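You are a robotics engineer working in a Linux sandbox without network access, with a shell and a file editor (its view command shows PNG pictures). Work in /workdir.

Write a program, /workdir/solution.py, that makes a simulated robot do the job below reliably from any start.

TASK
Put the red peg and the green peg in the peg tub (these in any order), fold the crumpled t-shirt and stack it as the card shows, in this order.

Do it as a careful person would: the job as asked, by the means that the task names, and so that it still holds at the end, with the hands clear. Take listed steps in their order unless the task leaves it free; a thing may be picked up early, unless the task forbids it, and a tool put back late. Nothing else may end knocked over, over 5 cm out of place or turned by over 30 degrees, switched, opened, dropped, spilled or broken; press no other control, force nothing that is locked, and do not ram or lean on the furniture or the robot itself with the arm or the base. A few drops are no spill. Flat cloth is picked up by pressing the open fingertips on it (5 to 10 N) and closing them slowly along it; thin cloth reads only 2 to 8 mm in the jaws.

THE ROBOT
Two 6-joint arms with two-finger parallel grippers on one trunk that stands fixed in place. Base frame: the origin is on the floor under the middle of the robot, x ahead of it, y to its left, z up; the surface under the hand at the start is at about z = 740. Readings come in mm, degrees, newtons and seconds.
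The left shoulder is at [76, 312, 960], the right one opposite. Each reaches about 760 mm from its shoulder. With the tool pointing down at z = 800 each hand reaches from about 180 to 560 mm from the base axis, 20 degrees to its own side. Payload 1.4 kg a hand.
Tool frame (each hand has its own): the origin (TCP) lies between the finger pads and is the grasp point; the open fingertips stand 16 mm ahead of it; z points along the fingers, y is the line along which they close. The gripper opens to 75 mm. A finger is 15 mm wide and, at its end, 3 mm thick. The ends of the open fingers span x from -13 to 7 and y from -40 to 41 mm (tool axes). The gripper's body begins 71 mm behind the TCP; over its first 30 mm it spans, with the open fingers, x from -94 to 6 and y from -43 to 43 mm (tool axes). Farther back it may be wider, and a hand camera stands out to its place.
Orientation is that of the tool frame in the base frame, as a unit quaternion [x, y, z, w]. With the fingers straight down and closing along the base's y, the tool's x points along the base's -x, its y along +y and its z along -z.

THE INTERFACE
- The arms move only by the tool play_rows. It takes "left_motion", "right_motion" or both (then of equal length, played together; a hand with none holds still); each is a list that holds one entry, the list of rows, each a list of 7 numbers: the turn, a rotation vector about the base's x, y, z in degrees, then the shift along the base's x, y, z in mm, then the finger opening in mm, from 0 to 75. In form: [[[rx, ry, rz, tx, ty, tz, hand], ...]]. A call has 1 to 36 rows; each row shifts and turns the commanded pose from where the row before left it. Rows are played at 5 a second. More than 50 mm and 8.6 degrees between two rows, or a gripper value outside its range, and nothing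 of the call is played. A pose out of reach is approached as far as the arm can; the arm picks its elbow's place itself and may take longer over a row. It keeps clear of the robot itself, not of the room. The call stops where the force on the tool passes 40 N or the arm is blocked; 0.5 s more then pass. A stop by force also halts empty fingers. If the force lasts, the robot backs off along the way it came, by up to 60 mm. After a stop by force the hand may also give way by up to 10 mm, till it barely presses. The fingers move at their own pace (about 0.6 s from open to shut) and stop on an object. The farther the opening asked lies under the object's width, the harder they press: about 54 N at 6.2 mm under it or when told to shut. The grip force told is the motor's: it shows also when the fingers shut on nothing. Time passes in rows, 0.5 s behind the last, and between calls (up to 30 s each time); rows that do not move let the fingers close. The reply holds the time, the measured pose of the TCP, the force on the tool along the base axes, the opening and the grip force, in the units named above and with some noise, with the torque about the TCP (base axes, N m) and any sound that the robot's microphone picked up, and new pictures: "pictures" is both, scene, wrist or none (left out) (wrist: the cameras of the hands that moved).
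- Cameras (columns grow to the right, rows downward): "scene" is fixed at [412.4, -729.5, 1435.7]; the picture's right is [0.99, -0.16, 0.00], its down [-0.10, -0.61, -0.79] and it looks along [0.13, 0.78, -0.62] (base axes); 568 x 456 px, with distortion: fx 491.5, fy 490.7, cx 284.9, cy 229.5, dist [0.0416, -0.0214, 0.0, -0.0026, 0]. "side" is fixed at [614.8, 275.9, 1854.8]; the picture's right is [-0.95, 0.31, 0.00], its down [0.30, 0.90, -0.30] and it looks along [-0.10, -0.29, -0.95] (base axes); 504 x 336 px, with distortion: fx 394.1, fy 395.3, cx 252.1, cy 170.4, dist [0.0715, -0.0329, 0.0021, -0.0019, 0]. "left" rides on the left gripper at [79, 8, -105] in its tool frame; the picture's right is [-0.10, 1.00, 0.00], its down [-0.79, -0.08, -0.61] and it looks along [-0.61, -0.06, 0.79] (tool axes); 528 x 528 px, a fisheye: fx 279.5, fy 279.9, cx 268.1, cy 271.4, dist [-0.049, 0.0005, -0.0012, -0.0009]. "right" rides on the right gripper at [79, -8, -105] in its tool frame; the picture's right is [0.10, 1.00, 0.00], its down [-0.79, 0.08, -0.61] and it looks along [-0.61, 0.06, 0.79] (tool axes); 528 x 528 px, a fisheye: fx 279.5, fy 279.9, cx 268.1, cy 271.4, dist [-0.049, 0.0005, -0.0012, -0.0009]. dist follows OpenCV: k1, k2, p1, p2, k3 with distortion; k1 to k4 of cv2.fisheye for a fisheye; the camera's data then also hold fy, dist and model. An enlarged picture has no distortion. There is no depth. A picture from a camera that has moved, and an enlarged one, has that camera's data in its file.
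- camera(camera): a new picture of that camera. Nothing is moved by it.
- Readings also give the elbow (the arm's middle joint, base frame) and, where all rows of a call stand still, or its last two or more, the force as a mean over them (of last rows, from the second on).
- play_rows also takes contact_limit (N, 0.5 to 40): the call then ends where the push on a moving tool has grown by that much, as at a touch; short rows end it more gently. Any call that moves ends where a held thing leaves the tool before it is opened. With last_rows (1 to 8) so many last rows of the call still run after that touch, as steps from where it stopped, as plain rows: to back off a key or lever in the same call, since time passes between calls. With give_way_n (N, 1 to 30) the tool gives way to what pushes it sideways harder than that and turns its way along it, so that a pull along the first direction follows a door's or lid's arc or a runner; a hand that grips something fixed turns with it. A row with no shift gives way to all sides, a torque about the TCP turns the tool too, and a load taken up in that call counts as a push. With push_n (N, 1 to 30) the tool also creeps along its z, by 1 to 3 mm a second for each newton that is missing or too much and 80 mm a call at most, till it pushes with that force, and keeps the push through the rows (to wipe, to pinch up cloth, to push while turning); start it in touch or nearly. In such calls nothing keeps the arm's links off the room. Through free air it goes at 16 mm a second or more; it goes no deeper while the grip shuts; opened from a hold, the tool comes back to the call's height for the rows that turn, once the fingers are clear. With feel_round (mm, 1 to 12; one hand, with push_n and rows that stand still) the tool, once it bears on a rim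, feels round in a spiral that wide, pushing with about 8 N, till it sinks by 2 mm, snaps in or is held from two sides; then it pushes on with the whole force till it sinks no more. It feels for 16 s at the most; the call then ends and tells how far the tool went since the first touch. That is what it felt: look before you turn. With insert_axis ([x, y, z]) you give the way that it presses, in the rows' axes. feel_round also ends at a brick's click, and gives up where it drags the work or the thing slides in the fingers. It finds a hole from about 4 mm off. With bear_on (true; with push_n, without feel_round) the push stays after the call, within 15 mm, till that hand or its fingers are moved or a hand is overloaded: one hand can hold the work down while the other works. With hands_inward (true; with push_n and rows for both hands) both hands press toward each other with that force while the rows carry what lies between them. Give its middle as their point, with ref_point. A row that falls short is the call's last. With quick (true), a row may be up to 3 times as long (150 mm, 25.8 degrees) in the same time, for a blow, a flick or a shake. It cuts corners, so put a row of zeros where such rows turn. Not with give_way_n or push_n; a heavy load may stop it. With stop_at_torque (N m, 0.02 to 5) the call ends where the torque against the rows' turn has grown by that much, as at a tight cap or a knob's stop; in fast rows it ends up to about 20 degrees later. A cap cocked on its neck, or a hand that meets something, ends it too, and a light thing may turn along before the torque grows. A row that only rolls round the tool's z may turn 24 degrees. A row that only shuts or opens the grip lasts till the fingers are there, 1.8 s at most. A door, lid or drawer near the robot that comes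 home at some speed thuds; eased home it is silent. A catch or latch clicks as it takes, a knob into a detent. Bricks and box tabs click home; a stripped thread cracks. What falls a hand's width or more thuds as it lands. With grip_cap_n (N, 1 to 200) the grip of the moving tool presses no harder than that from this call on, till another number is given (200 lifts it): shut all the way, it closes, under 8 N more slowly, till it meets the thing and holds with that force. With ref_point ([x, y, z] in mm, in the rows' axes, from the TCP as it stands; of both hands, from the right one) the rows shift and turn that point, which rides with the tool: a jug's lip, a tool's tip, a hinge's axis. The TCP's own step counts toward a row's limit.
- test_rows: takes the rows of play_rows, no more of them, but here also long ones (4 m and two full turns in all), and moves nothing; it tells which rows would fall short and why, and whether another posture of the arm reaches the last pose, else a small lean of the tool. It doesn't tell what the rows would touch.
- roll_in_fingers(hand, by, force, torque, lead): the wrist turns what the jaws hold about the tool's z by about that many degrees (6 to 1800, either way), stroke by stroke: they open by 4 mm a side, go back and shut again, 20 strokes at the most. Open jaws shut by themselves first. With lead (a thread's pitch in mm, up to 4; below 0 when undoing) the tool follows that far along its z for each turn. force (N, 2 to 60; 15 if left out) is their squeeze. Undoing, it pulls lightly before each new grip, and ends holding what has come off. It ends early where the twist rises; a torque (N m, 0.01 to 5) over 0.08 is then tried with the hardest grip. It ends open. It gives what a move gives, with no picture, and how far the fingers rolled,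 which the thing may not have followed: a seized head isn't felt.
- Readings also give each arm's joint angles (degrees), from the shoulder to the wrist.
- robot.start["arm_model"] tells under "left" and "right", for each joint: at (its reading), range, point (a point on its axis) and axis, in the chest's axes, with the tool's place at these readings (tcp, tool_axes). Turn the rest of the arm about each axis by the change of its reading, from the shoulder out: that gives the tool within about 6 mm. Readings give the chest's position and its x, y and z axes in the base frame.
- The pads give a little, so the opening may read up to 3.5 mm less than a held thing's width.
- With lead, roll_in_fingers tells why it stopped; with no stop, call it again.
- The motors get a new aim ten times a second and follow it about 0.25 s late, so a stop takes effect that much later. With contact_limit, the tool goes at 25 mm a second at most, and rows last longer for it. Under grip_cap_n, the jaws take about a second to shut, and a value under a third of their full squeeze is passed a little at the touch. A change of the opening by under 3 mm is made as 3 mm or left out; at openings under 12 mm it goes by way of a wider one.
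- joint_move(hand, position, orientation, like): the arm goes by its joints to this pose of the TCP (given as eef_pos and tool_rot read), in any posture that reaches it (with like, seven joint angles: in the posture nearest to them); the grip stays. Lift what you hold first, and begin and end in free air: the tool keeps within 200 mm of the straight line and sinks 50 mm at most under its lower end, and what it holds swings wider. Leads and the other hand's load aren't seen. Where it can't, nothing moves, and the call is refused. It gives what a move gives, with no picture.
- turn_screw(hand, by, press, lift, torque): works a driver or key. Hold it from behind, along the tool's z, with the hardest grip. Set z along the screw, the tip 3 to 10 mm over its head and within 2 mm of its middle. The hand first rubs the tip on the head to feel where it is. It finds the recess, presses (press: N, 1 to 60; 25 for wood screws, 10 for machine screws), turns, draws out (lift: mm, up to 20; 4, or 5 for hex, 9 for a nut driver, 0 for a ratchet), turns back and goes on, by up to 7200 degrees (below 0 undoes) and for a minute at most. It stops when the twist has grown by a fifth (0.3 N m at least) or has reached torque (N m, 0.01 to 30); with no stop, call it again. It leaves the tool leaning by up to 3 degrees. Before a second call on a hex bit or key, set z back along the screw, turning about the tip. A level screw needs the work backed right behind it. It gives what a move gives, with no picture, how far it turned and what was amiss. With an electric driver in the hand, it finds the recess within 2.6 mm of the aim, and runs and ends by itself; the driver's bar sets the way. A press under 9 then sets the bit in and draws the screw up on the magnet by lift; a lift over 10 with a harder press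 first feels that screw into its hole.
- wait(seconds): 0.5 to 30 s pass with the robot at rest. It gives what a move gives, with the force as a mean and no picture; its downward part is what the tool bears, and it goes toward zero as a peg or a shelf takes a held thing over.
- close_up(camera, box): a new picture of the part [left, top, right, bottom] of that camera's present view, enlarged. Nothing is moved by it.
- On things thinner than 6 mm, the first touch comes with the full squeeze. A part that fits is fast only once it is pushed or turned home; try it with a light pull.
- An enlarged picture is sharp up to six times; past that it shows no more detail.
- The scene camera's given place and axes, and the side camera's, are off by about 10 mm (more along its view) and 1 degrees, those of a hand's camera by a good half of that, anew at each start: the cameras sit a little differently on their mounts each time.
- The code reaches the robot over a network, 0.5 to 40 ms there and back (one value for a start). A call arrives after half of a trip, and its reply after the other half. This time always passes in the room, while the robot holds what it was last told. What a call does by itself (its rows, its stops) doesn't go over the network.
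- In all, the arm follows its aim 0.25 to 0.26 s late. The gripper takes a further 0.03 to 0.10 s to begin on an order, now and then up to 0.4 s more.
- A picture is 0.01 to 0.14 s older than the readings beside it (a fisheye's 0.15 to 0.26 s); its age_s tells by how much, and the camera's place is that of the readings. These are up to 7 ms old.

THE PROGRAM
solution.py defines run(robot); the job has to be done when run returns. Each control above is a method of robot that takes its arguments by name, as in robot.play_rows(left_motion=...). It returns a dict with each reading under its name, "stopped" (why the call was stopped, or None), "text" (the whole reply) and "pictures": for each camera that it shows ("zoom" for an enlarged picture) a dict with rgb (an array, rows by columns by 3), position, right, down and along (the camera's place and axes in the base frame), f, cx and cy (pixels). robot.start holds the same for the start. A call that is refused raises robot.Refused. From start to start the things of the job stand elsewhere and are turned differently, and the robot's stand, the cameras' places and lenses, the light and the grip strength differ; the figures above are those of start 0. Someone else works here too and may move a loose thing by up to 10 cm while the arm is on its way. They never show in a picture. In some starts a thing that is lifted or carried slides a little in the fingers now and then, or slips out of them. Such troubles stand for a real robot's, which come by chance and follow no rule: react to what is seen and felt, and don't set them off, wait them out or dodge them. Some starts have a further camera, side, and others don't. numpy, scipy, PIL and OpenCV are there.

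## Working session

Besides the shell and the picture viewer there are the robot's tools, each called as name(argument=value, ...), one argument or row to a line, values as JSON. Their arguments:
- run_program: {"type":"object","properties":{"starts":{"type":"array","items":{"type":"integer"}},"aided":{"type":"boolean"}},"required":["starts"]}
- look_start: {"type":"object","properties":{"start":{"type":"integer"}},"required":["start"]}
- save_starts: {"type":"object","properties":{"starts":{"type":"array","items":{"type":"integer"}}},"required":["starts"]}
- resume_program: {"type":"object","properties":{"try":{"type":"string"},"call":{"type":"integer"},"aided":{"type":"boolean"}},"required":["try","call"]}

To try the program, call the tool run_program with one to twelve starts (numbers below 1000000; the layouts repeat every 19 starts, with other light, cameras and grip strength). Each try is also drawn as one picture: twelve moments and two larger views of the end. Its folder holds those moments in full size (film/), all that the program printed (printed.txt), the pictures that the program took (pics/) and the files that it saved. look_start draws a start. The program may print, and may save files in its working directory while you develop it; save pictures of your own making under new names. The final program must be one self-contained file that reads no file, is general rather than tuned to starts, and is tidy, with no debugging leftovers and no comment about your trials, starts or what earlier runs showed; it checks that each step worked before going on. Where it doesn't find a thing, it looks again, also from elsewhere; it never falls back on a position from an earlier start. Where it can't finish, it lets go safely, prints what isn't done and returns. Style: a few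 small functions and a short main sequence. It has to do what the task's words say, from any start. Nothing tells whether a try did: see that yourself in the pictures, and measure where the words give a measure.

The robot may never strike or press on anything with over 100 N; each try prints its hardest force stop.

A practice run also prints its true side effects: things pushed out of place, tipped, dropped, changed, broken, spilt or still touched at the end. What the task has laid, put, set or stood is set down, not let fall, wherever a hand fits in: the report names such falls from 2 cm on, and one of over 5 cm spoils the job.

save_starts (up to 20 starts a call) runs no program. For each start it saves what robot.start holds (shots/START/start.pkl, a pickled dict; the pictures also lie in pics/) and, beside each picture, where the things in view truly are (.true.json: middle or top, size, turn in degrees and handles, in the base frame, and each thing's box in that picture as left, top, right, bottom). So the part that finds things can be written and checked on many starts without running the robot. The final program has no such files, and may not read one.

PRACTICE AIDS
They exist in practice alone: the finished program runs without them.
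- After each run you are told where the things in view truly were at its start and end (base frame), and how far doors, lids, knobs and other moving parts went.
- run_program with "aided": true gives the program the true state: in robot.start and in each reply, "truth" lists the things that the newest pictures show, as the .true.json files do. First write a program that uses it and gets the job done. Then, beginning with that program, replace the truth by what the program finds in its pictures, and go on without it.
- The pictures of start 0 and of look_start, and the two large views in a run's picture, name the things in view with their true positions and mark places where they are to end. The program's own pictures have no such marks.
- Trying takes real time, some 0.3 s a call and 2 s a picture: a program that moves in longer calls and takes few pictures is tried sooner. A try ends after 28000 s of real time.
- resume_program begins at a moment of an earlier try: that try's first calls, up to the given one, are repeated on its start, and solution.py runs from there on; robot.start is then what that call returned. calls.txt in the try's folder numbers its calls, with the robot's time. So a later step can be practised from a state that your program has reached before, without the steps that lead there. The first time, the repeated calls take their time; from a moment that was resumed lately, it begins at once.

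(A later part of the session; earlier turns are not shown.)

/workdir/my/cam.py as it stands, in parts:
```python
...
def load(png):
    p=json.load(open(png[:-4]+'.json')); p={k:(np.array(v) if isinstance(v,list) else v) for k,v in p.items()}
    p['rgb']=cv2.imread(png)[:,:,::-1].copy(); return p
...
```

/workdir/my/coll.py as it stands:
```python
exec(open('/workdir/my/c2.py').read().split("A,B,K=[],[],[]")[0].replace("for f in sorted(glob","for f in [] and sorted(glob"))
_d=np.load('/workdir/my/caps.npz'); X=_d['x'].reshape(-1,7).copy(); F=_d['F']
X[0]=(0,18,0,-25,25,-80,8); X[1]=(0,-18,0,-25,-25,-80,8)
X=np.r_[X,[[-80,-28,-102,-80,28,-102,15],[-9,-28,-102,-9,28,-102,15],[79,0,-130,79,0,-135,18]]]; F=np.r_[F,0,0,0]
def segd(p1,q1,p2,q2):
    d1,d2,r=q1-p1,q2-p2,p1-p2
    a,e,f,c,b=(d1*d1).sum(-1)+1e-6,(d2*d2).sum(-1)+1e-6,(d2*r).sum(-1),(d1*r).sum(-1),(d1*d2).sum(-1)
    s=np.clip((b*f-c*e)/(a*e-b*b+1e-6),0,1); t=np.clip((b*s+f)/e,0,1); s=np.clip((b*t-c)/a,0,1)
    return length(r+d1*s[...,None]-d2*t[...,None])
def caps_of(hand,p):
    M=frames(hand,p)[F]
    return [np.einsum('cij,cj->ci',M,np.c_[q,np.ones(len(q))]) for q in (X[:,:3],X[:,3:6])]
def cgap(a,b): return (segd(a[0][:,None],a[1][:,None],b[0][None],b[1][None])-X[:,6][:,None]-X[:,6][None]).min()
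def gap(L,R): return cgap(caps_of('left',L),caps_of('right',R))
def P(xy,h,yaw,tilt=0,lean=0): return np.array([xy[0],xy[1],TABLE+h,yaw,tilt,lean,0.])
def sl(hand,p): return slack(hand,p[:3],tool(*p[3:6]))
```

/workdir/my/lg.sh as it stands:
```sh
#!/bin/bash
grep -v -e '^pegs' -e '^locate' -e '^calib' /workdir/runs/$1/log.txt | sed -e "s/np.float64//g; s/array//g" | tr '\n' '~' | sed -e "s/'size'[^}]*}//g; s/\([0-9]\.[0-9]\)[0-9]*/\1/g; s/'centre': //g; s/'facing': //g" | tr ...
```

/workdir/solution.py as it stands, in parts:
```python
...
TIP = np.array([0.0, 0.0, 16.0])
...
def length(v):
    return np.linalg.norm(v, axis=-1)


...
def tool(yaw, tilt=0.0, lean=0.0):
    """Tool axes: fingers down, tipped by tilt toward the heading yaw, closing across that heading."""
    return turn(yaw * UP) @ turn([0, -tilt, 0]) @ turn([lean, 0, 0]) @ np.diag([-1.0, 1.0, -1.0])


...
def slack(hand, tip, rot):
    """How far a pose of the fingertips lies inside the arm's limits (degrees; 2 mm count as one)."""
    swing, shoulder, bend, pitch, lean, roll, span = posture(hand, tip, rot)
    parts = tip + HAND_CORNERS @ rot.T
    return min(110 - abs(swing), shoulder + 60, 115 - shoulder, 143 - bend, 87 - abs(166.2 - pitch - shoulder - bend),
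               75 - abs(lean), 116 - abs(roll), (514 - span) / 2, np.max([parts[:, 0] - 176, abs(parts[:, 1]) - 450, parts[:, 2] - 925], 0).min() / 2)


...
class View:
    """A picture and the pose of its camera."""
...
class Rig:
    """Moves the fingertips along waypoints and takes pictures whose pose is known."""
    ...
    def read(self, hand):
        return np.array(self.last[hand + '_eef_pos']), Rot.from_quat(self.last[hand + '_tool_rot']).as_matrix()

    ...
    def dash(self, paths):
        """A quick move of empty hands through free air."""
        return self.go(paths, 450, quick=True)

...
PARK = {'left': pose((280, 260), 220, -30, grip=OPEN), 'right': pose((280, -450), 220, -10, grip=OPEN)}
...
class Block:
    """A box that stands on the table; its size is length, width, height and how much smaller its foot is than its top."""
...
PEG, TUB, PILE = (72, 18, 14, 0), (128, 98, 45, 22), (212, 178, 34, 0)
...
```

```bash
cd /workdir; cat > my/mock.py <<'E'
"""python3 my/mock.py 'expr' view-globs... : dry run of solution.py pieces with saved views"""
import sys,glob,pickle,os
os.makedirs('/tmp/mock_start16',exist_ok=True); os.chdir('/tmp/mock_start16'); os.system('rm -f *')
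exec(open('/workdir/my/coll.py').read()); coll_gap=gap
C=dict(globals())
exec(open('/workdir/solution.py').read())
def view_of(d):
    v=View.__new__(View); vars(v).update(d); return v
files=[f for p in sys.argv[2:] for f in sorted(glob.glob('/workdir/'+p))]
class Mock:
    def __init__(s):
        s.start=pickle.load(open('/workdir/shots/16/start.pkl','rb')); s.r=dict(s.start); s.t=0
    def play_rows(s,left_motion=None,right_motion=None,**k):
        r=s.r=dict(s.r,stopped=None,text=''); n=len((left_motion or right_motion)[0]); worst=99
        assert not(left_motion and right_motion) or len(left_motion[0])==len(right_motion[0])
        for i in range(n):
            P={}
            for h,m in (('left',left_motion),('right',right_motion)):
                if m:
                    row=np.array(m[0][i]); lim=3 if k.get('quick') else 1
                    assert length(row[:3])<=8.6*lim and length(row[3:6])<=50*lim and 0<=row[6]<=75,(h,row)
                    r[h+'_eef_pos']=np.array(r[h+'_eef_pos'])+row[3:6]; r[h+'_tool_rot']=(Rot.from_rotvec(row[:3],degrees=True)*Rot.from_quat(r[h+'_tool_rot'])).as_quat(); r[h+'_grip_width']=max(row[6],WIDTH)
                R=Rot.from_quat(r[h+'_tool_rot']).as_matrix(); tip=r[h+'_eef_pos']+R@TIP
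                if m and slack(h,tip,R)<0: r['text']+=' SLACK %s %d %s %.0f'%(h,i,np.int32(tip),slack(h,tip,R))
                y,t,l=Rot.from_matrix(R@tool(0)).as_euler('ZYX',degrees=True); P[h]=np.r_[tip,y,-t,l,0]
            worst=min(worst,C['gap'](P['left'],P['right']))
        if worst<25: r['text']+=' GAP %.0f'%worst
        s.t+=n/5+.5; r['time_s']=s.t; return r
    def wait(s,seconds): s.t+=seconds; return s.r
    def camera(s,camera): return {}
WIDTH=3
class Done(Exception): pass
def look(self,hand):
    if not files: raise Done
    d=pickle.load(open(files.pop(0),'rb')); return view_of(d['view'])
Rig.look=look; keep=lambda *a,**k:None
robot=Mock(); rig=Rig(robot); rig.dash(PARK)
blocks=[Block((335,381),3,PILE),Block((601,369),-85,TUB)]
try: exec(sys.argv[1])
except Done: pass
E
sed -i 's/^exec(open(.\/workdir\/my\/coll.py.).read()); coll_gap=gap/C={}; exec(open("\/workdir\/my\/coll.py").read(),C)/; /^C=dict(globals())/d' my/mock.py
python3 my/mock.py 'f=flatten(rig,blocks); print(f); print(lay_and_fold_near_side(rig,*f,blocks)); print(fold_far_side(rig,blocks))' 'runs/007_start0/k01*' 'runs/007_start0/k05*' 'runs/007_start16/k04*' 'runs/007_start16/k08*' 'runs/011_start16/k01*' 'runs/022_start16/k01*'  'runs/022_start16/k01*' 'runs/022_start16/k02*'; sed -e 's/e\[[^]]*\] F\[[^]]*\]//g; s/np.float64//g; s/array//g' /tmp/mock_start16/log.txt | grep -v stretch | cut -c1-200
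```

```text
(<__main__.Shirt object at 0x7f1ff9ed7100>, array([ 196., -152.]), array([ 238., -486.]))
True
True
  [1.7|0] l [280 260 960]  w75.0 f0 r [ 280 -450  960]  w75.0 f0 
  [3.6|0] l [280 260 960]  w75.0 f0 r [ 300 -215 1090]  w75.0 f0 
fit -177 inf down None False 0 None
pinch {'right': ([389.2,  17.2, 740. ,  33.9,   0. ,   0. ,  64. ])}
  [5.1|0] r [389  17 870]  w64.0 f0 
  [6.8|0] r [389  17 742]  w64.0 f0 
  [8.5|0] r [389  17 732]  w3.0 f0 
  [16.2|0] r [ 340 -429 1042] e- F[0 0 0] w3.0 f0 
  [18.7|0] r [ 340 -115  762]  w3.0 f0 
  [20.4|0] r [ 340 -115  872]  w50.0 f0 
  [21.9|0] l [280 260 960]  w75.0 f0 r [ 300 -215 1090]  w75.0 f0 
fit 68 0.61 down None True 0 None
pinch {'left': ([565.1,  18.5, 740. , -29.1,  25. ,   0. ,  34. ]), 'right': ([ 586.1, -411.2,  740. , -121.9,    0. ,    0. ,   34. ])}
  [24.6|0] l [565  18 870]  w34.0 f0 r [ 586 -411  870]  w34.0 f0 
  [26.3|0] l [565  19 742]  w34.0 f0 r [ 586 -411  742]  w34.0 f0 
  [28.0|0] l [565  19 732]  w3.0 f0 r [ 586 -411  732]  w3.0 f0 
  [28.9|0] l [565  19 802]  w3.0 f0 r [ 586 -411  802]  w3.0 f0 
  [31.6|0] l [ 420 -145 1190]  w3.0 f0 r [ 420 -560 1190]  w3.0 f0 
  [32.3|0] l [ 420 -145 1190]  w3.0 f0 r [ 420 -585 1190]  w3.0 f0 
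  [33.0|0] l [ 420 -145 1190]  w3.0 f0 r [ 420 -610 1190]  w3.0 f0 
  [33.7|0] l [ 420 -145 1190]  w3.0 f0 r [ 420 -635 1190]  w3.0 f0 
  [34.4|0] l [ 420 -145 1190]  w3.0 f0 r [ 420 -660 1190]  w3.0 f0 
  [38.7|1] l [ 238 -145  760]  w3.0 f0 r [ 238 -654  760]  w3.0 f0  SLACK left 18 [ 238 -145  760] -3
  [40.4|1] l [ 238 -145  870]  w40.0 f0 r [ 238 -654  870]  w40.0 f0  SLACK left 0 [ 238 -145  761] -3 SLACK left 1 [ 238 -145  762] -3 SLACK left 2 [ 238 -145  763] -3 SLACK left 3 [ 238 -145  799] -
  [43.1|1] l [280 260 960]  w75.0 f0 r [ 300 -215 1090]  w75.0 f0 
fit -87 0.43 down None True 1 None
pinch {'left': ([573. ,   2.3, 740. , -40.1,  25. ,   0. ,  34. ]), 'right': ([574.5,   1.1, 740. , -19.7,  35. ,   0. ,  34. ])}
  [45.2|1] l [573   2 870]  w34.0 f0 r [575   1 870]  w34.0 f0  GAP -58
  [46.9|1] l [573   2 742]  w34.0 f0 r [574   1 742]  w34.0 f0  GAP -58
  [48.6|1] l [573   2 732]  w3.0 f0 r [574   1 732]  w3.0 f0  GAP -56
  [49.5|1] l [573   2 802]  w3.0 f0 r [575   1 802]  w3.0 f0  GAP -57
  [52.8|1] l [ 420 -145 1190]  w3.0 f0 r [ 420 -390 1190]  w3.0 f0  GAP -55
  [53.5|1] l [ 420 -145 1190]  w3.0 f0 r [ 420 -415 1190]  w3.0 f0 
  [54.2|1] l [ 420 -145 1190]  w3.0 f0 r [ 420 -440 1190]  w3.0 f0 
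  [54.9|1] l [ 420 -145 1190]  w3.0 f0 r [ 420 -465 1190]  w3.0 f0 
  [55.6|1] l [ 420 -145 1190]  w3.0 f0 r [ 420 -490 1190]  w3.0 f0 
  [56.3|1] l [ 420 -145 1190]  w3.0 f0 r [ 420 -515 1190]  w3.0 f0 
  [57.0|1] l [ 420 -145 1190]  w3.0 f0 r [ 420 -540 1190]  w3.0 f0 
  [61.7|1] l [ 238 -145  760]  w3.0 f0 r [ 238 -534  760]  w3.0 f0 
  [63.4|1] l [ 238 -145  870]  w40.0 f0 r [ 238 -534  870]  w40.0 f0 
  [65.7|1] l [280 260 960]  w75.0 f0 r [ 300 -215 1090]  w75.0 f0 
fit 9 0.15 down None True 2 None
  [67.6|1] l [ 280  260 1070]  w34.0 f0 r [ 300 -215 1200]  w34.0 f0 
  [68.5|1] l [280 260 960]  w75.0 f0 r [ 300 -215 1090]  w75.0 f0 
fit 85 0.03 down (([ 196., -152.]), ([ 238., -486.]), None) True 0 None
pinch {'left': ([ 203.3, -155.2,  740. , -162.5,   40. ,    0. ,   28. ]), 'right': ([ 244.6, -481.6,  740. ,  -54.5,    0. ,    0. ,   28. ])}
  [70.8|1] l [ 203 -155  870]  w28.0 f0 r [ 245 -482  870]  w28.0 f0 
  [72.5|1] l [ 203 -155  742]  w28.0 f0 r [ 245 -482  742]  w28.0 f0 
  [74.2|1] l [ 203 -155  732]  w3.0 f0 r [ 245 -482  732]  w3.0 f0 
  [75.1|1] l [ 203 -155  802]  w3.0 f0 r [ 245 -482  802]  w3.0 f0 
  [78.8|1] l [ 450 -145 1210]  w3.0 f0 r [ 450 -451 1140]  w3.0 f0 
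  [79.5|1] l [ 450 -145 1210]  w3.0 f0 r [ 450 -476 1140]  w3.0 f0 
  [80.2|1] l [ 450 -145 1210]  w3.0 f0 r [ 450 -501 1140]  w3.0 f0 
  [80.9|1] l [ 450 -145 1210]  w3.0 f0 r [ 450 -526 1140]  w3.0 f0 
  [81.6|1] l [ 450 -145 1210]  w3.0 f0 r [ 450 -551 1140]  w3.0 f0 
  [82.3|1] l [ 450 -145 1210]  w3.0 f0 r [ 450 -576 1140]  w3.0 f0 
  [83.0|1] l [ 450 -145 1210]  w3.0 f0 r [ 450 -601 1140]  w3.0 f0 
  [88.7|1] l [ 322 -145  764]  w3.0 f0 r [ 306 -595  756]  w3.0 f0  SLACK left 21 [ 276 -144  824] -1
  [90.4|1] r [ 306 -595  866]  w30.0 f0 
  [92.7|1] r [ 300 -215 1090]  w75.0 f0 
held [ 338.2 -476.1] 91.36910817710714 0.024190998208074205 ((-0.08387604259770924), (104.0011809470627)) [  8.3 331.4]
  [93.6|1] l [ 302 -145  758]  w3.0 f0 
  [95.3|1] l [ 302 -145  868]  w30.0 f0  GAP -22
  [97.0|1] l [280 260 960]  w75.0 f0 r [ 300 -215 1090]  w75.0 f0  GAP -6
near [ 338.2 -476.1] 91.36910817710714 0.024190998208074205 ((-0.09054080604721895), (105.72835444914682))
pinch {'right': ([ 546. , -128.2,  740. ,   99.5,    0. ,    0. ,   28. ])}
  [98.3|1] r [ 546 -128  870]  w28.0 f0 
  [100.0|1] r [ 546 -128  742]  w28.0 f0 
  [101.7|1] r [ 546 -128  732]  w3.0 f0 
far [-224.   342.9] [ 16.  390.9] 0.2
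  [104.4|2] r [313 -86 758]  w3.0 f0 
  [106.1|2] r [313 -86 868]  w30.0 f0 
  [107.2|2] l [280 260 960]  w75.0 f0 r [ 300 -215 1090]  w75.0 f0 
strip ((-0.10958298733153202), (105.87207525824647)) ((-0.023893171552122776), (-104.63544015207272))<string>:710: RuntimeWarning: divide by zero encountered in scalar divide
```

```bash
cd /workdir; wc -l my/*.py; cat my/kin.py my/see.py
```

```text
    84 my/ba.py
     8 my/c1.py
    52 my/c2.py
    11 my/c3.py
    20 my/c4.py
    13 my/c5.py
    49 my/cam.py
    16 my/coll.py
    10 my/d1.py
    19 my/d2.py
    21 my/d3.py
    12 my/d4.py
    14 my/d5.py
     9 my/d6.py
    16 my/d7.py
    58 my/dev.py
    28 my/e1.py
    34 my/e10.py
    41 my/e11.py
    34 my/e12.py
    27 my/e13.py
    24 my/e14.py
    96 my/e2.py
    14 my/e3.py
   168 my/e4.py
    13 my/e5.py
    37 my/e6.py
    11 my/e7.py
    25 my/e8.py
    27 my/e9.py
    50 my/fold.py
   118 my/kin.py
   141 my/lib.py
     8 my/m1.py
    15 my/m2.py
    22 my/maps.py
    39 my/mock.py
   104 my/motion.py
    82 my/pegs.py
     3 my/pics.py
   146 my/rig.py
   205 my/see.py
    76 my/shirt.py
    21 my/show.py
   146 my/spread.py
    25 my/sv.py
    13 my/t1.py
    30 my/t2.py
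    24 my/t3.py
    20 my/t4.py
     9 my/t5.py
    27 my/t6.py
     5 my/t7.py
    15 my/t8.py
    14 my/t9.py
    14 my/tab.py
    97 my/things.py
    16 my/tops.py
  2476 total
import itertools

import cv2
import numpy as np
from scipy import ndimage, optimize, stats
from scipy.spatial.transform import Rotation as Rot

TABLE = 740.0
BASE = {'left': np.array([60.0, 300.0, 960.0]), 'right': np.array([60.0, -300.0, 960.0])}
UP = np.array([0.0, 0.0, 1.0])
OPEN = 75.0
TIP = np.array([0.0, 0.0, 16.0])
HAND_CORNERS = np.array([[79, 0, -121], [-94, 43, -100], [-94, -43, -100], [6, 43, -100], [6, -43, -100]])
HAND_SKIN = np.array([[x, side * y, z] for xs, y, z in (((-13, 7), 26, 0), ((-41, 7), 33, -30), ((-69, 7), 40, -60), ((-94, 6), 43, -87), ((97,), 25, -115))
                      for x in xs for side in (-1, 1)])


# ---------------------------------------------------------------- geometry of the arms

def unit(v):
    return v / np.maximum(np.linalg.norm(v, axis=-1, keepdims=True), 1e-9)


def length(v):
    return np.linalg.norm(v, axis=-1)


def heading(v):
    return np.degrees(np.arctan2(v[1], v[0]))


def way(angle):
    return np.array([np.cos(np.radians(angle)), np.sin(np.radians(angle))])


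def wrap(angle):
    return (angle + 180) % 360 - 180


def at(xy, height):
    return np.array([xy[0], xy[1], TABLE + height])


def turn(vector):
    """The matrix of a rotation vector in degrees."""
    return cv2.Rodrigues(np.radians(vector))[0]


def tool(yaw, tilt=0.0, lean=0.0):
    """Tool axes: fingers down, tipped by tilt toward the heading yaw, closing across that heading."""
    return turn(yaw * UP) @ turn([0, -tilt, 0]) @ turn([lean, 0, 0]) @ np.diag([-1.0, 1.0, -1.0])


def bearing(hand, pos):
    return heading(np.asarray(pos)[:2] - BASE[hand][:2])


def posture(hand, tip, rot):
    """The arm's angles for a pose of the fingertips (swing, shoulder, bend, pitch, lean, roll) and its stretch."""
    x, z = rot[:, 0], rot[:, 2]
    wrist = tip - 182.3 * z - 44.0 * x - BASE[hand]
    swing = np.arctan2(wrist[1], wrist[0])
    out, side = np.array([np.cos(swing), np.sin(swing), 0]), np.array([-np.sin(swing), np.cos(swing), 0])
    pitch = np.arctan2(z @ out, -z[2])
    ahead = np.cos(pitch) * out + np.sin(pitch) * UP
    far, high = wrist @ out - 20 - 74 * np.sin(pitch), wrist[2] + 74 * np.cos(pitch)
    span = np.hypot(far, high)
    bend = np.arccos(max(-1, min(1, (span ** 2 - 264 ** 2 - 252.2 ** 2) / (2 * 264 * 252.2))))
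    shoulder = np.arctan2(far, high) - np.arctan2(252.2 * np.sin(bend), 264 + 252.2 * np.cos(bend))
    return *np.degrees([swing, shoulder, bend, pitch, np.arcsin(z @ side), np.arctan2(-rot[:, 1] @ ahead, -x @ ahead)]), span


def slack(hand, tip, rot):
    """How far a pose of the fingertips lies inside the arm's limits (degrees; 2 mm count as one)."""
    swing, shoulder, bend, pitch, lean, roll, span = posture(hand, tip, rot)
    parts = tip + HAND_CORNERS @ rot.T
    return min(110 - abs(swing), shoulder + 60, 115 - shoulder, 143 - bend, 87 - abs(166.2 - pitch - shoulder - bend),
               75 - abs(lean), 116 - abs(roll), (514 - span) / 2, np.max([parts[:, 0] - 176, abs(parts[:, 1]) - 450, parts[:, 2] - 925], 0).min() / 2)


def within_reach(hand, tip, rot):
    """The tool axes, rolled back and pitched no more than the arm needs to bring the fingertips to tip."""
    axis = np.r_[way(bearing(hand, tip) - 90), 0]

    def pitched(pitch):
        axes = turn(pitch * axis) @ rot
        roll = posture(hand, tip, axes)[5]
        return axes @ turn((roll - np.clip(roll, -112, 112)) * UP)

    room = lambda pitch: min(2, slack(hand, tip, pitched(pitch)))
    if room(0) >= 2:
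        return pitched(0)
    best = max(sorted(range(-60, 131, 10), key=abs), key=room)
    for step in np.sign(best) * np.array([5, 2.5, 1.2, 0.6]):
        best -= step * (room(best - step) >= 2)
    return pitched(best)


def bent(hand, pos, rot, errors):
    """The true pose of the tool, from the pose read and its errors (turn and shift, in the arm's own plane)."""
    plane = turn(bearing(hand, pos) * UP)
    return pos + plane @ errors[3:6], turn(plane @ errors[:3]) @ rot


def crowding(tip, rot, blocks):
    """How deep the hand would stand in the things on the table."""
    parts = tip + HAND_SKIN @ rot.T
    return sum(np.minimum(8 - block.distance(parts[:, :2]), TABLE + block.size[2] + 8 - parts[:, 2]).max().clip(0) for block in blocks)


def stance(hand, tip, along, strict, blocks=(), steepest=40, leans=(0, -8, 8, -16, 16)):
    """The cost and the turn (yaw, tilt, lean) of the easiest way to bring the fingertips to tip, closing across the heading along."""
    ahead, best = bearing(hand, tip), (np.inf, None)
    turns = itertools.product(ahead + np.arange(-110, 111, 10), range(-20, steepest + 1, 5), leans)
    for cost, *turned in sorted((strict * wrap(2 * (y - along)) ** 2 / 240 + abs(y - ahead) / 20 + abs(t) / 2 + abs(l), y, t, l) for y, t, l in turns):
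        if cost < min(best[0], 110) and slack(hand, tip - 8 * UP, tool(*turned)) >= 3:
            best = min(best, (cost + 2 * crowding(tip, tool(*turned), blocks), turned))
    return best


# ---------------------------------------------------------------- cameras

class View:
    """A picture and the pose of its camera."""

    def __init__(self, picture, hidden=None):
        self.rgb, self.place = picture['rgb'], np.array(picture['position'], float)
        self.axes = np.array([picture[k] for k in ('right', 'down', 'along')], float)
        self.focal = np.array([picture['f'], picture.get('fy', picture['f'])])
        self.centre = np.array([picture['cx'], picture['cy']])
        self.dist = np.array(picture.get('dist', np.zeros(4)))
        self.fisheye = picture.get('model') == 'fisheye'
        self.hidden = np.zeros(self.rgb.shape[:2], bool) if hidden is None else hidden

    def pixels(self, points):
        d = (points - self.place) @ self.axes.T
        r = np.hypot(d[..., 0], d[..., 1]) + 1e-9
        angle = np.arctan2(r, d[..., 2])
        t = angle if self.fisheye else np.tan(np.minimum(angle, 1.0))
        t = t * (1 + t * t * (self.dist[0] + t * t * self.dist[1]))
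        return np.where((angle < (1.04 if self.fisheye else 0.85))[..., None], d[..., :2] * (t / r)[..., None] * self.focal + self.centre, -99)

    def rays(self, pixels):
        """Directions of pixels in the camera's own axes."""
        p = (pixels - self.centre) / self.focal
        t = r = np.linalg.norm(p, axis=-1, keepdims=True)
        for _ in range(6):
            t = r / (1 + t * t * (self.dist[0] + t * t * self.dist[1]))
        angle = t if self.fisheye else np.arctan(t)
        return np.concatenate([unit(p) * np.sin(angle), np.cos(angle)], -1)

    def toward(self, xy):
        """The direction of a place on the table, in the camera's own axes."""
        return unit(at(xy, 0) - self.place) @ self.axes.T

    def above(self, grid, height=0.0):
        """The picture as seen from straight above, on a level plane, and where it shows that plane."""
        uv = self.pixels(grid.points(height)).astype(np.float32)
        return cv2.remap(self.rgb, uv, None, cv2.INTER_LINEAR), cv2.remap(np.uint8(~self.hidden), uv, None, cv2.INTER_NEAREST) > 0


class Grid:
    """Cells on the table: rows run along x, columns along y."""

    def __init__(self, low, high, cell):
        self.low, self.cell = np.array(low, float), cell
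        self.shape = tuple(np.ceil((np.array(high) - self.low) / cell).astype(int))

    def xy(self, cells):
        return self.low + np.asarray(cells) * self.cell

    def cells(self, xy):
        return (np.asarray(xy)[..., :2] - self.low) / self.cell

    def points(self, height=0.0):
        return np.dstack([self.xy(np.moveaxis(np.indices(self.shape), 0, -1)), np.full(self.shape, TABLE + height)])

    def fill(self, polygon):
        return cv2.fillPoly(np.zeros(self.shape, np.uint8), [np.int32(16 * self.cells(polygon)[:, ::-1])], 1, shift=4) > 0


def colours(rgb):
    """Masks of the colours that matter."""
    hue, sat, val = np.moveaxis(cv2.cvtColor(cv2.GaussianBlur(rgb, (0, 0), 0.7).astype(np.float32) / 255, cv2.COLOR_RGB2HSV), -1, 0)
    masks = {name: ((hue - low) % 360 < high - low) & (sat > pure) & (val > 0.1) for name, (low, high, pure) in HUES.items()}
    return {**masks, 'cloth': masks['yellow'] | masks['red'] | masks['teal'], 'grey': (sat < 0.3) | (val < 0.15), 'dark': (sat < 0.3) & (val < 0.4)}


def finger_mask(views):
    """The pixels of a hand's camera that show its own gripper: dark and colourless in every view."""
    rgb = np.array([cv2.GaussianBlur(v.rgb, (0, 0), 0.8) for v in views], float)
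    chroma = np.sort(rgb.max(-1) - rgb.min(-1), axis=0)[-2:].mean(0)
    parts, _ = ndimage.label(ndimage.binary_opening(chroma < 0.4 * np.median(chroma[120:220, 150:380])))
    return (parts > 0) & np.isin(parts, parts[344, 150:390])


def finger_tips(mask):
    """The pixels of the two fingertips."""
    tips = []
    for left in (150, 290):
        parts, _ = ndimage.label(mask[200:345, left:left + 100])
        part = np.argwhere(parts == np.bincount(parts[-1][parts[-1] > 0]).argmax())
        tips.append(part[part[:, 0] <= part[:, 0].min() + 2].mean(0)[::-1] + [left, 199])
    return np.array(tips)


def grain(view):
    """The table's grain as seen from above, and the places where a whole patch of it shows."""
    rgb, seen = view.above(MAP)
    near = length(MAP.points() - view.place) < 2.2 * (view.place[2] - TABLE)
    wood = np.float32(ndimage.minimum_filter(seen & near & (ndimage.uniform_filter(np.float32(colours(rgb)['wood']), 3) > 0.5), 7))
    grey = np.log(rgb[..., :2].sum(-1, dtype=np.float32) + 20)
    fine, broad = (cv2.GaussianBlur(grey * wood, (0, 0), s) / (cv2.GaussianBlur(wood, (0, 0), s) + 1e-6) for s in (0.9, 5))
    return (fine - broad) * wood, ndimage.uniform_filter(wood, 2 * PATCH + 1) > 0.85


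def shifts(one, other, reach, most):
    """Patches of grain that two views share: their cells in each, and how sure each direction is."""
    found, edge = [], PATCH + reach
    shared = np.argwhere((one[1] & other[1])[edge:-edge:18, edge:-edge:18]) * 18 + edge
    for r, c in shared[::1 + len(shared) // most]:
        patch = one[0][r - PATCH:r + PATCH + 1, c - PATCH:c + PATCH + 1]
        score = cv2.matchTemplate(other[0][r - edge:r + edge + 1, c - edge:c + edge + 1], patch, cv2.TM_CCOEFF_NORMED)
        i, j = np.unravel_index(score.argmax(), score.shape)
        if score[i, j] > 0.6 and 0 < i < 2 * reach and 0 < j < 2 * reach:
            s = score[i - 1:i + 2, j - 1:j + 2]
            twist = (s[0, 2] + s[2, 0] - s[0, 0] - s[2, 2]) / 4
            sharp = np.array([[2 * s[1, 1] - s[0, 1] - s[2, 1], twist], [twist, 2 * s[1, 1] - s[1, 0] - s[1, 2]]]) + 0.002 * np.eye(2)
            if np.linalg.det(sharp) > 0:
                step = np.linalg.solve(sharp, [s[2, 1] - s[0, 1], s[1, 2] - s[1, 0]]).clip(-2, 2) / 2
                found.append(((r, c), (r + i - reach + step[0], c + j - reach + step[1]), np.linalg.cholesky(sharp / np.trace(sharp))))
    return found


def mounted(hand, pose, picture, errors):
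    """The true place and axes of a hand's camera; errors: of the joints, then of the camera's mount."""
    pos, rot = bent(hand, *pose, errors)
    axes = np.array([picture[k] for k in ('right', 'down', 'along')]) @ pose[1]
    return (pos + rot @ (pose[1].T @ (picture['position'] - pose[0]) + errors[9:12]),
            axes @ (rot @ turn(errors[6:9])).T)


def soft(gaps, scale):
    """Residuals that grow ever more slowly beyond the scale, so that false matches do little harm."""
    size = length(gaps)[:, None] + 1e-9
    return (gaps / size * scale * np.sqrt(np.log1p((size / scale) ** 2))).ravel()


def calibrate(shots, hidden, tips):
    """The errors of both arms that make all shots (hand, pose, picture) agree on the table's grain, and the views."""
    hands = [shot[0] for shot in shots]
    views = [View(picture, hidden[hand]) for hand, _, picture in shots]
    spread = np.r_[ERROR_SPREAD, ERROR_SPREAD, np.tile(PLAY_SPREAD, len(shots))]

    def errors(x):
        return dict(zip(BASE, (x * spread)[:24].reshape(2, 12)))

    def cameras(x):
        play = np.pad((x * spread)[24:].reshape(-1, 6), ((0, 0), (0, 6)))
        return map(np.array, zip(*[mounted(*shot, errors(x)[shot[0]] + p) for shot, p in zip(shots, play)]))

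    def misses(x, which, rays, weights, scale):
        places, axes = cameras(x)
        d = np.einsum('npi,npij->npj', rays, axes[which])
        far = (TABLE - places[which][..., 2]) / d[..., 2]
        hits = (places[which] + d * far[..., None])[..., :2]
        out = [x, soft(np.einsum('ni,nij->nj', hits[:, 0] - hits[:, 1], weights) * (300 / far.mean(1))[:, None], scale)]
        for hand in BASE:
            k = hands.index(hand)
            place, seen = mounted(*shots[k], np.r_[np.zeros(6), errors(x)[hand][6:]])
            pos, rot = shots[k][1]
            out.append(500 * (unit(pos + FINGERTIPS @ rot.T - place) @ seen.T - views[k].rays(tips[hand])).ravel())
        return np.concatenate(out)

    x = np.zeros(len(spread))
    for reach, scales in ((22, (10, 3)), (10, (3,)), (5, (1.5,))):
        grains = [grain(view) for view in views]
        pairs = [((i, j), [views[i].toward(MAP.xy(a)), views[j].toward(MAP.xy(b))], weight)
                 for i in range(len(views)) for j in range(i) for a, b, weight in shifts(grains[i], grains[j], reach, 50)]
        for scale in scales:
            x = optimize.least_squares(misses, x, args=(*map(np.array, zip(*pairs)), scale), max_nfev=5).x
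        for view, place, axes in zip(views, *cameras(x)):
            view.place, view.axes = place, axes
        log('calib', len(pairs), round(np.median(np.abs(misses(x, *map(np.array, zip(*pairs)), 100)[len(x):])), 2))  # dev
    return errors(x), views


def chart(views):
    """The grain of the whole table, put together from several views."""
    grains = [grain(view) for view in views]
    weights = np.array([(fine != 0) / length(MAP.points() - view.place) ** 4 for view, (fine, _) in zip(views, grains)])
    whole = (weights * [fine for fine, _ in grains]).sum(0) / (weights.sum(0) + 1e-20)
    return np.float32(whole), ndimage.uniform_filter(np.float32(whole != 0), 2 * PATCH + 1) > 0.85


def locate(shot, hidden, errors, table):
    """The view of a shot, with the play of the joints taken out by matching it to the table's grain."""
    view = View(shot[2], hidden)
    pose = lambda x: mounted(*shot, errors + np.r_[x * PLAY_SPREAD, np.zeros(6)])
    view.place, view.axes = pose(np.zeros(6))
    found = shifts(grain(view), table, 8, 90)
    if len(found) >= 8:
        rays, places, weights = map(np.array, zip(*[(view.toward(MAP.xy(a)), MAP.xy(b), w) for a, b, w in found]))

        def misses(x, scale):
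            place, axes = pose(x)
            d = rays @ axes
            return np.r_[x, soft(np.einsum('ni,nij->nj', (place + d * (TABLE - place[2]) / d[:, 2:])[:, :2] - places, weights), scale)]

        x = np.zeros(6)
        for scale in (6, 1.5):
            x = optimize.least_squares(misses, x, args=(scale,), max_nfev=6).x
        view.place, view.axes = pose(x)
        log('locate', len(found), np.round(x * PLAY_SPREAD, 1), round(np.median(np.abs(misses(x, 100)[6:])), 2))  # dev
    return view


MAP = Grid((60, -800), (860, 700), 2.0)
PATCH = 16
FINGERTIPS = np.array([[3.0, -39.5, 16.0], [3.0, 39.5, 16.0]])
ERROR_SPREAD = np.array([2, 2, 2, 2, 2, 3, 0.6, 0.6, 0.6, 5, 5, 5])
PLAY_SPREAD = np.array([0.4, 0.5, 0.8, 2, 2, 2])
HUES = {'red': (-15, 15, 0.45), 'wood': (15, 35, 0.25), 'yellow': (35, 70, 0.42), 'green': (80, 165, 0.25), 'teal': (170, 206, 0.25), 'blue': (206, 240, 0.4)}
```

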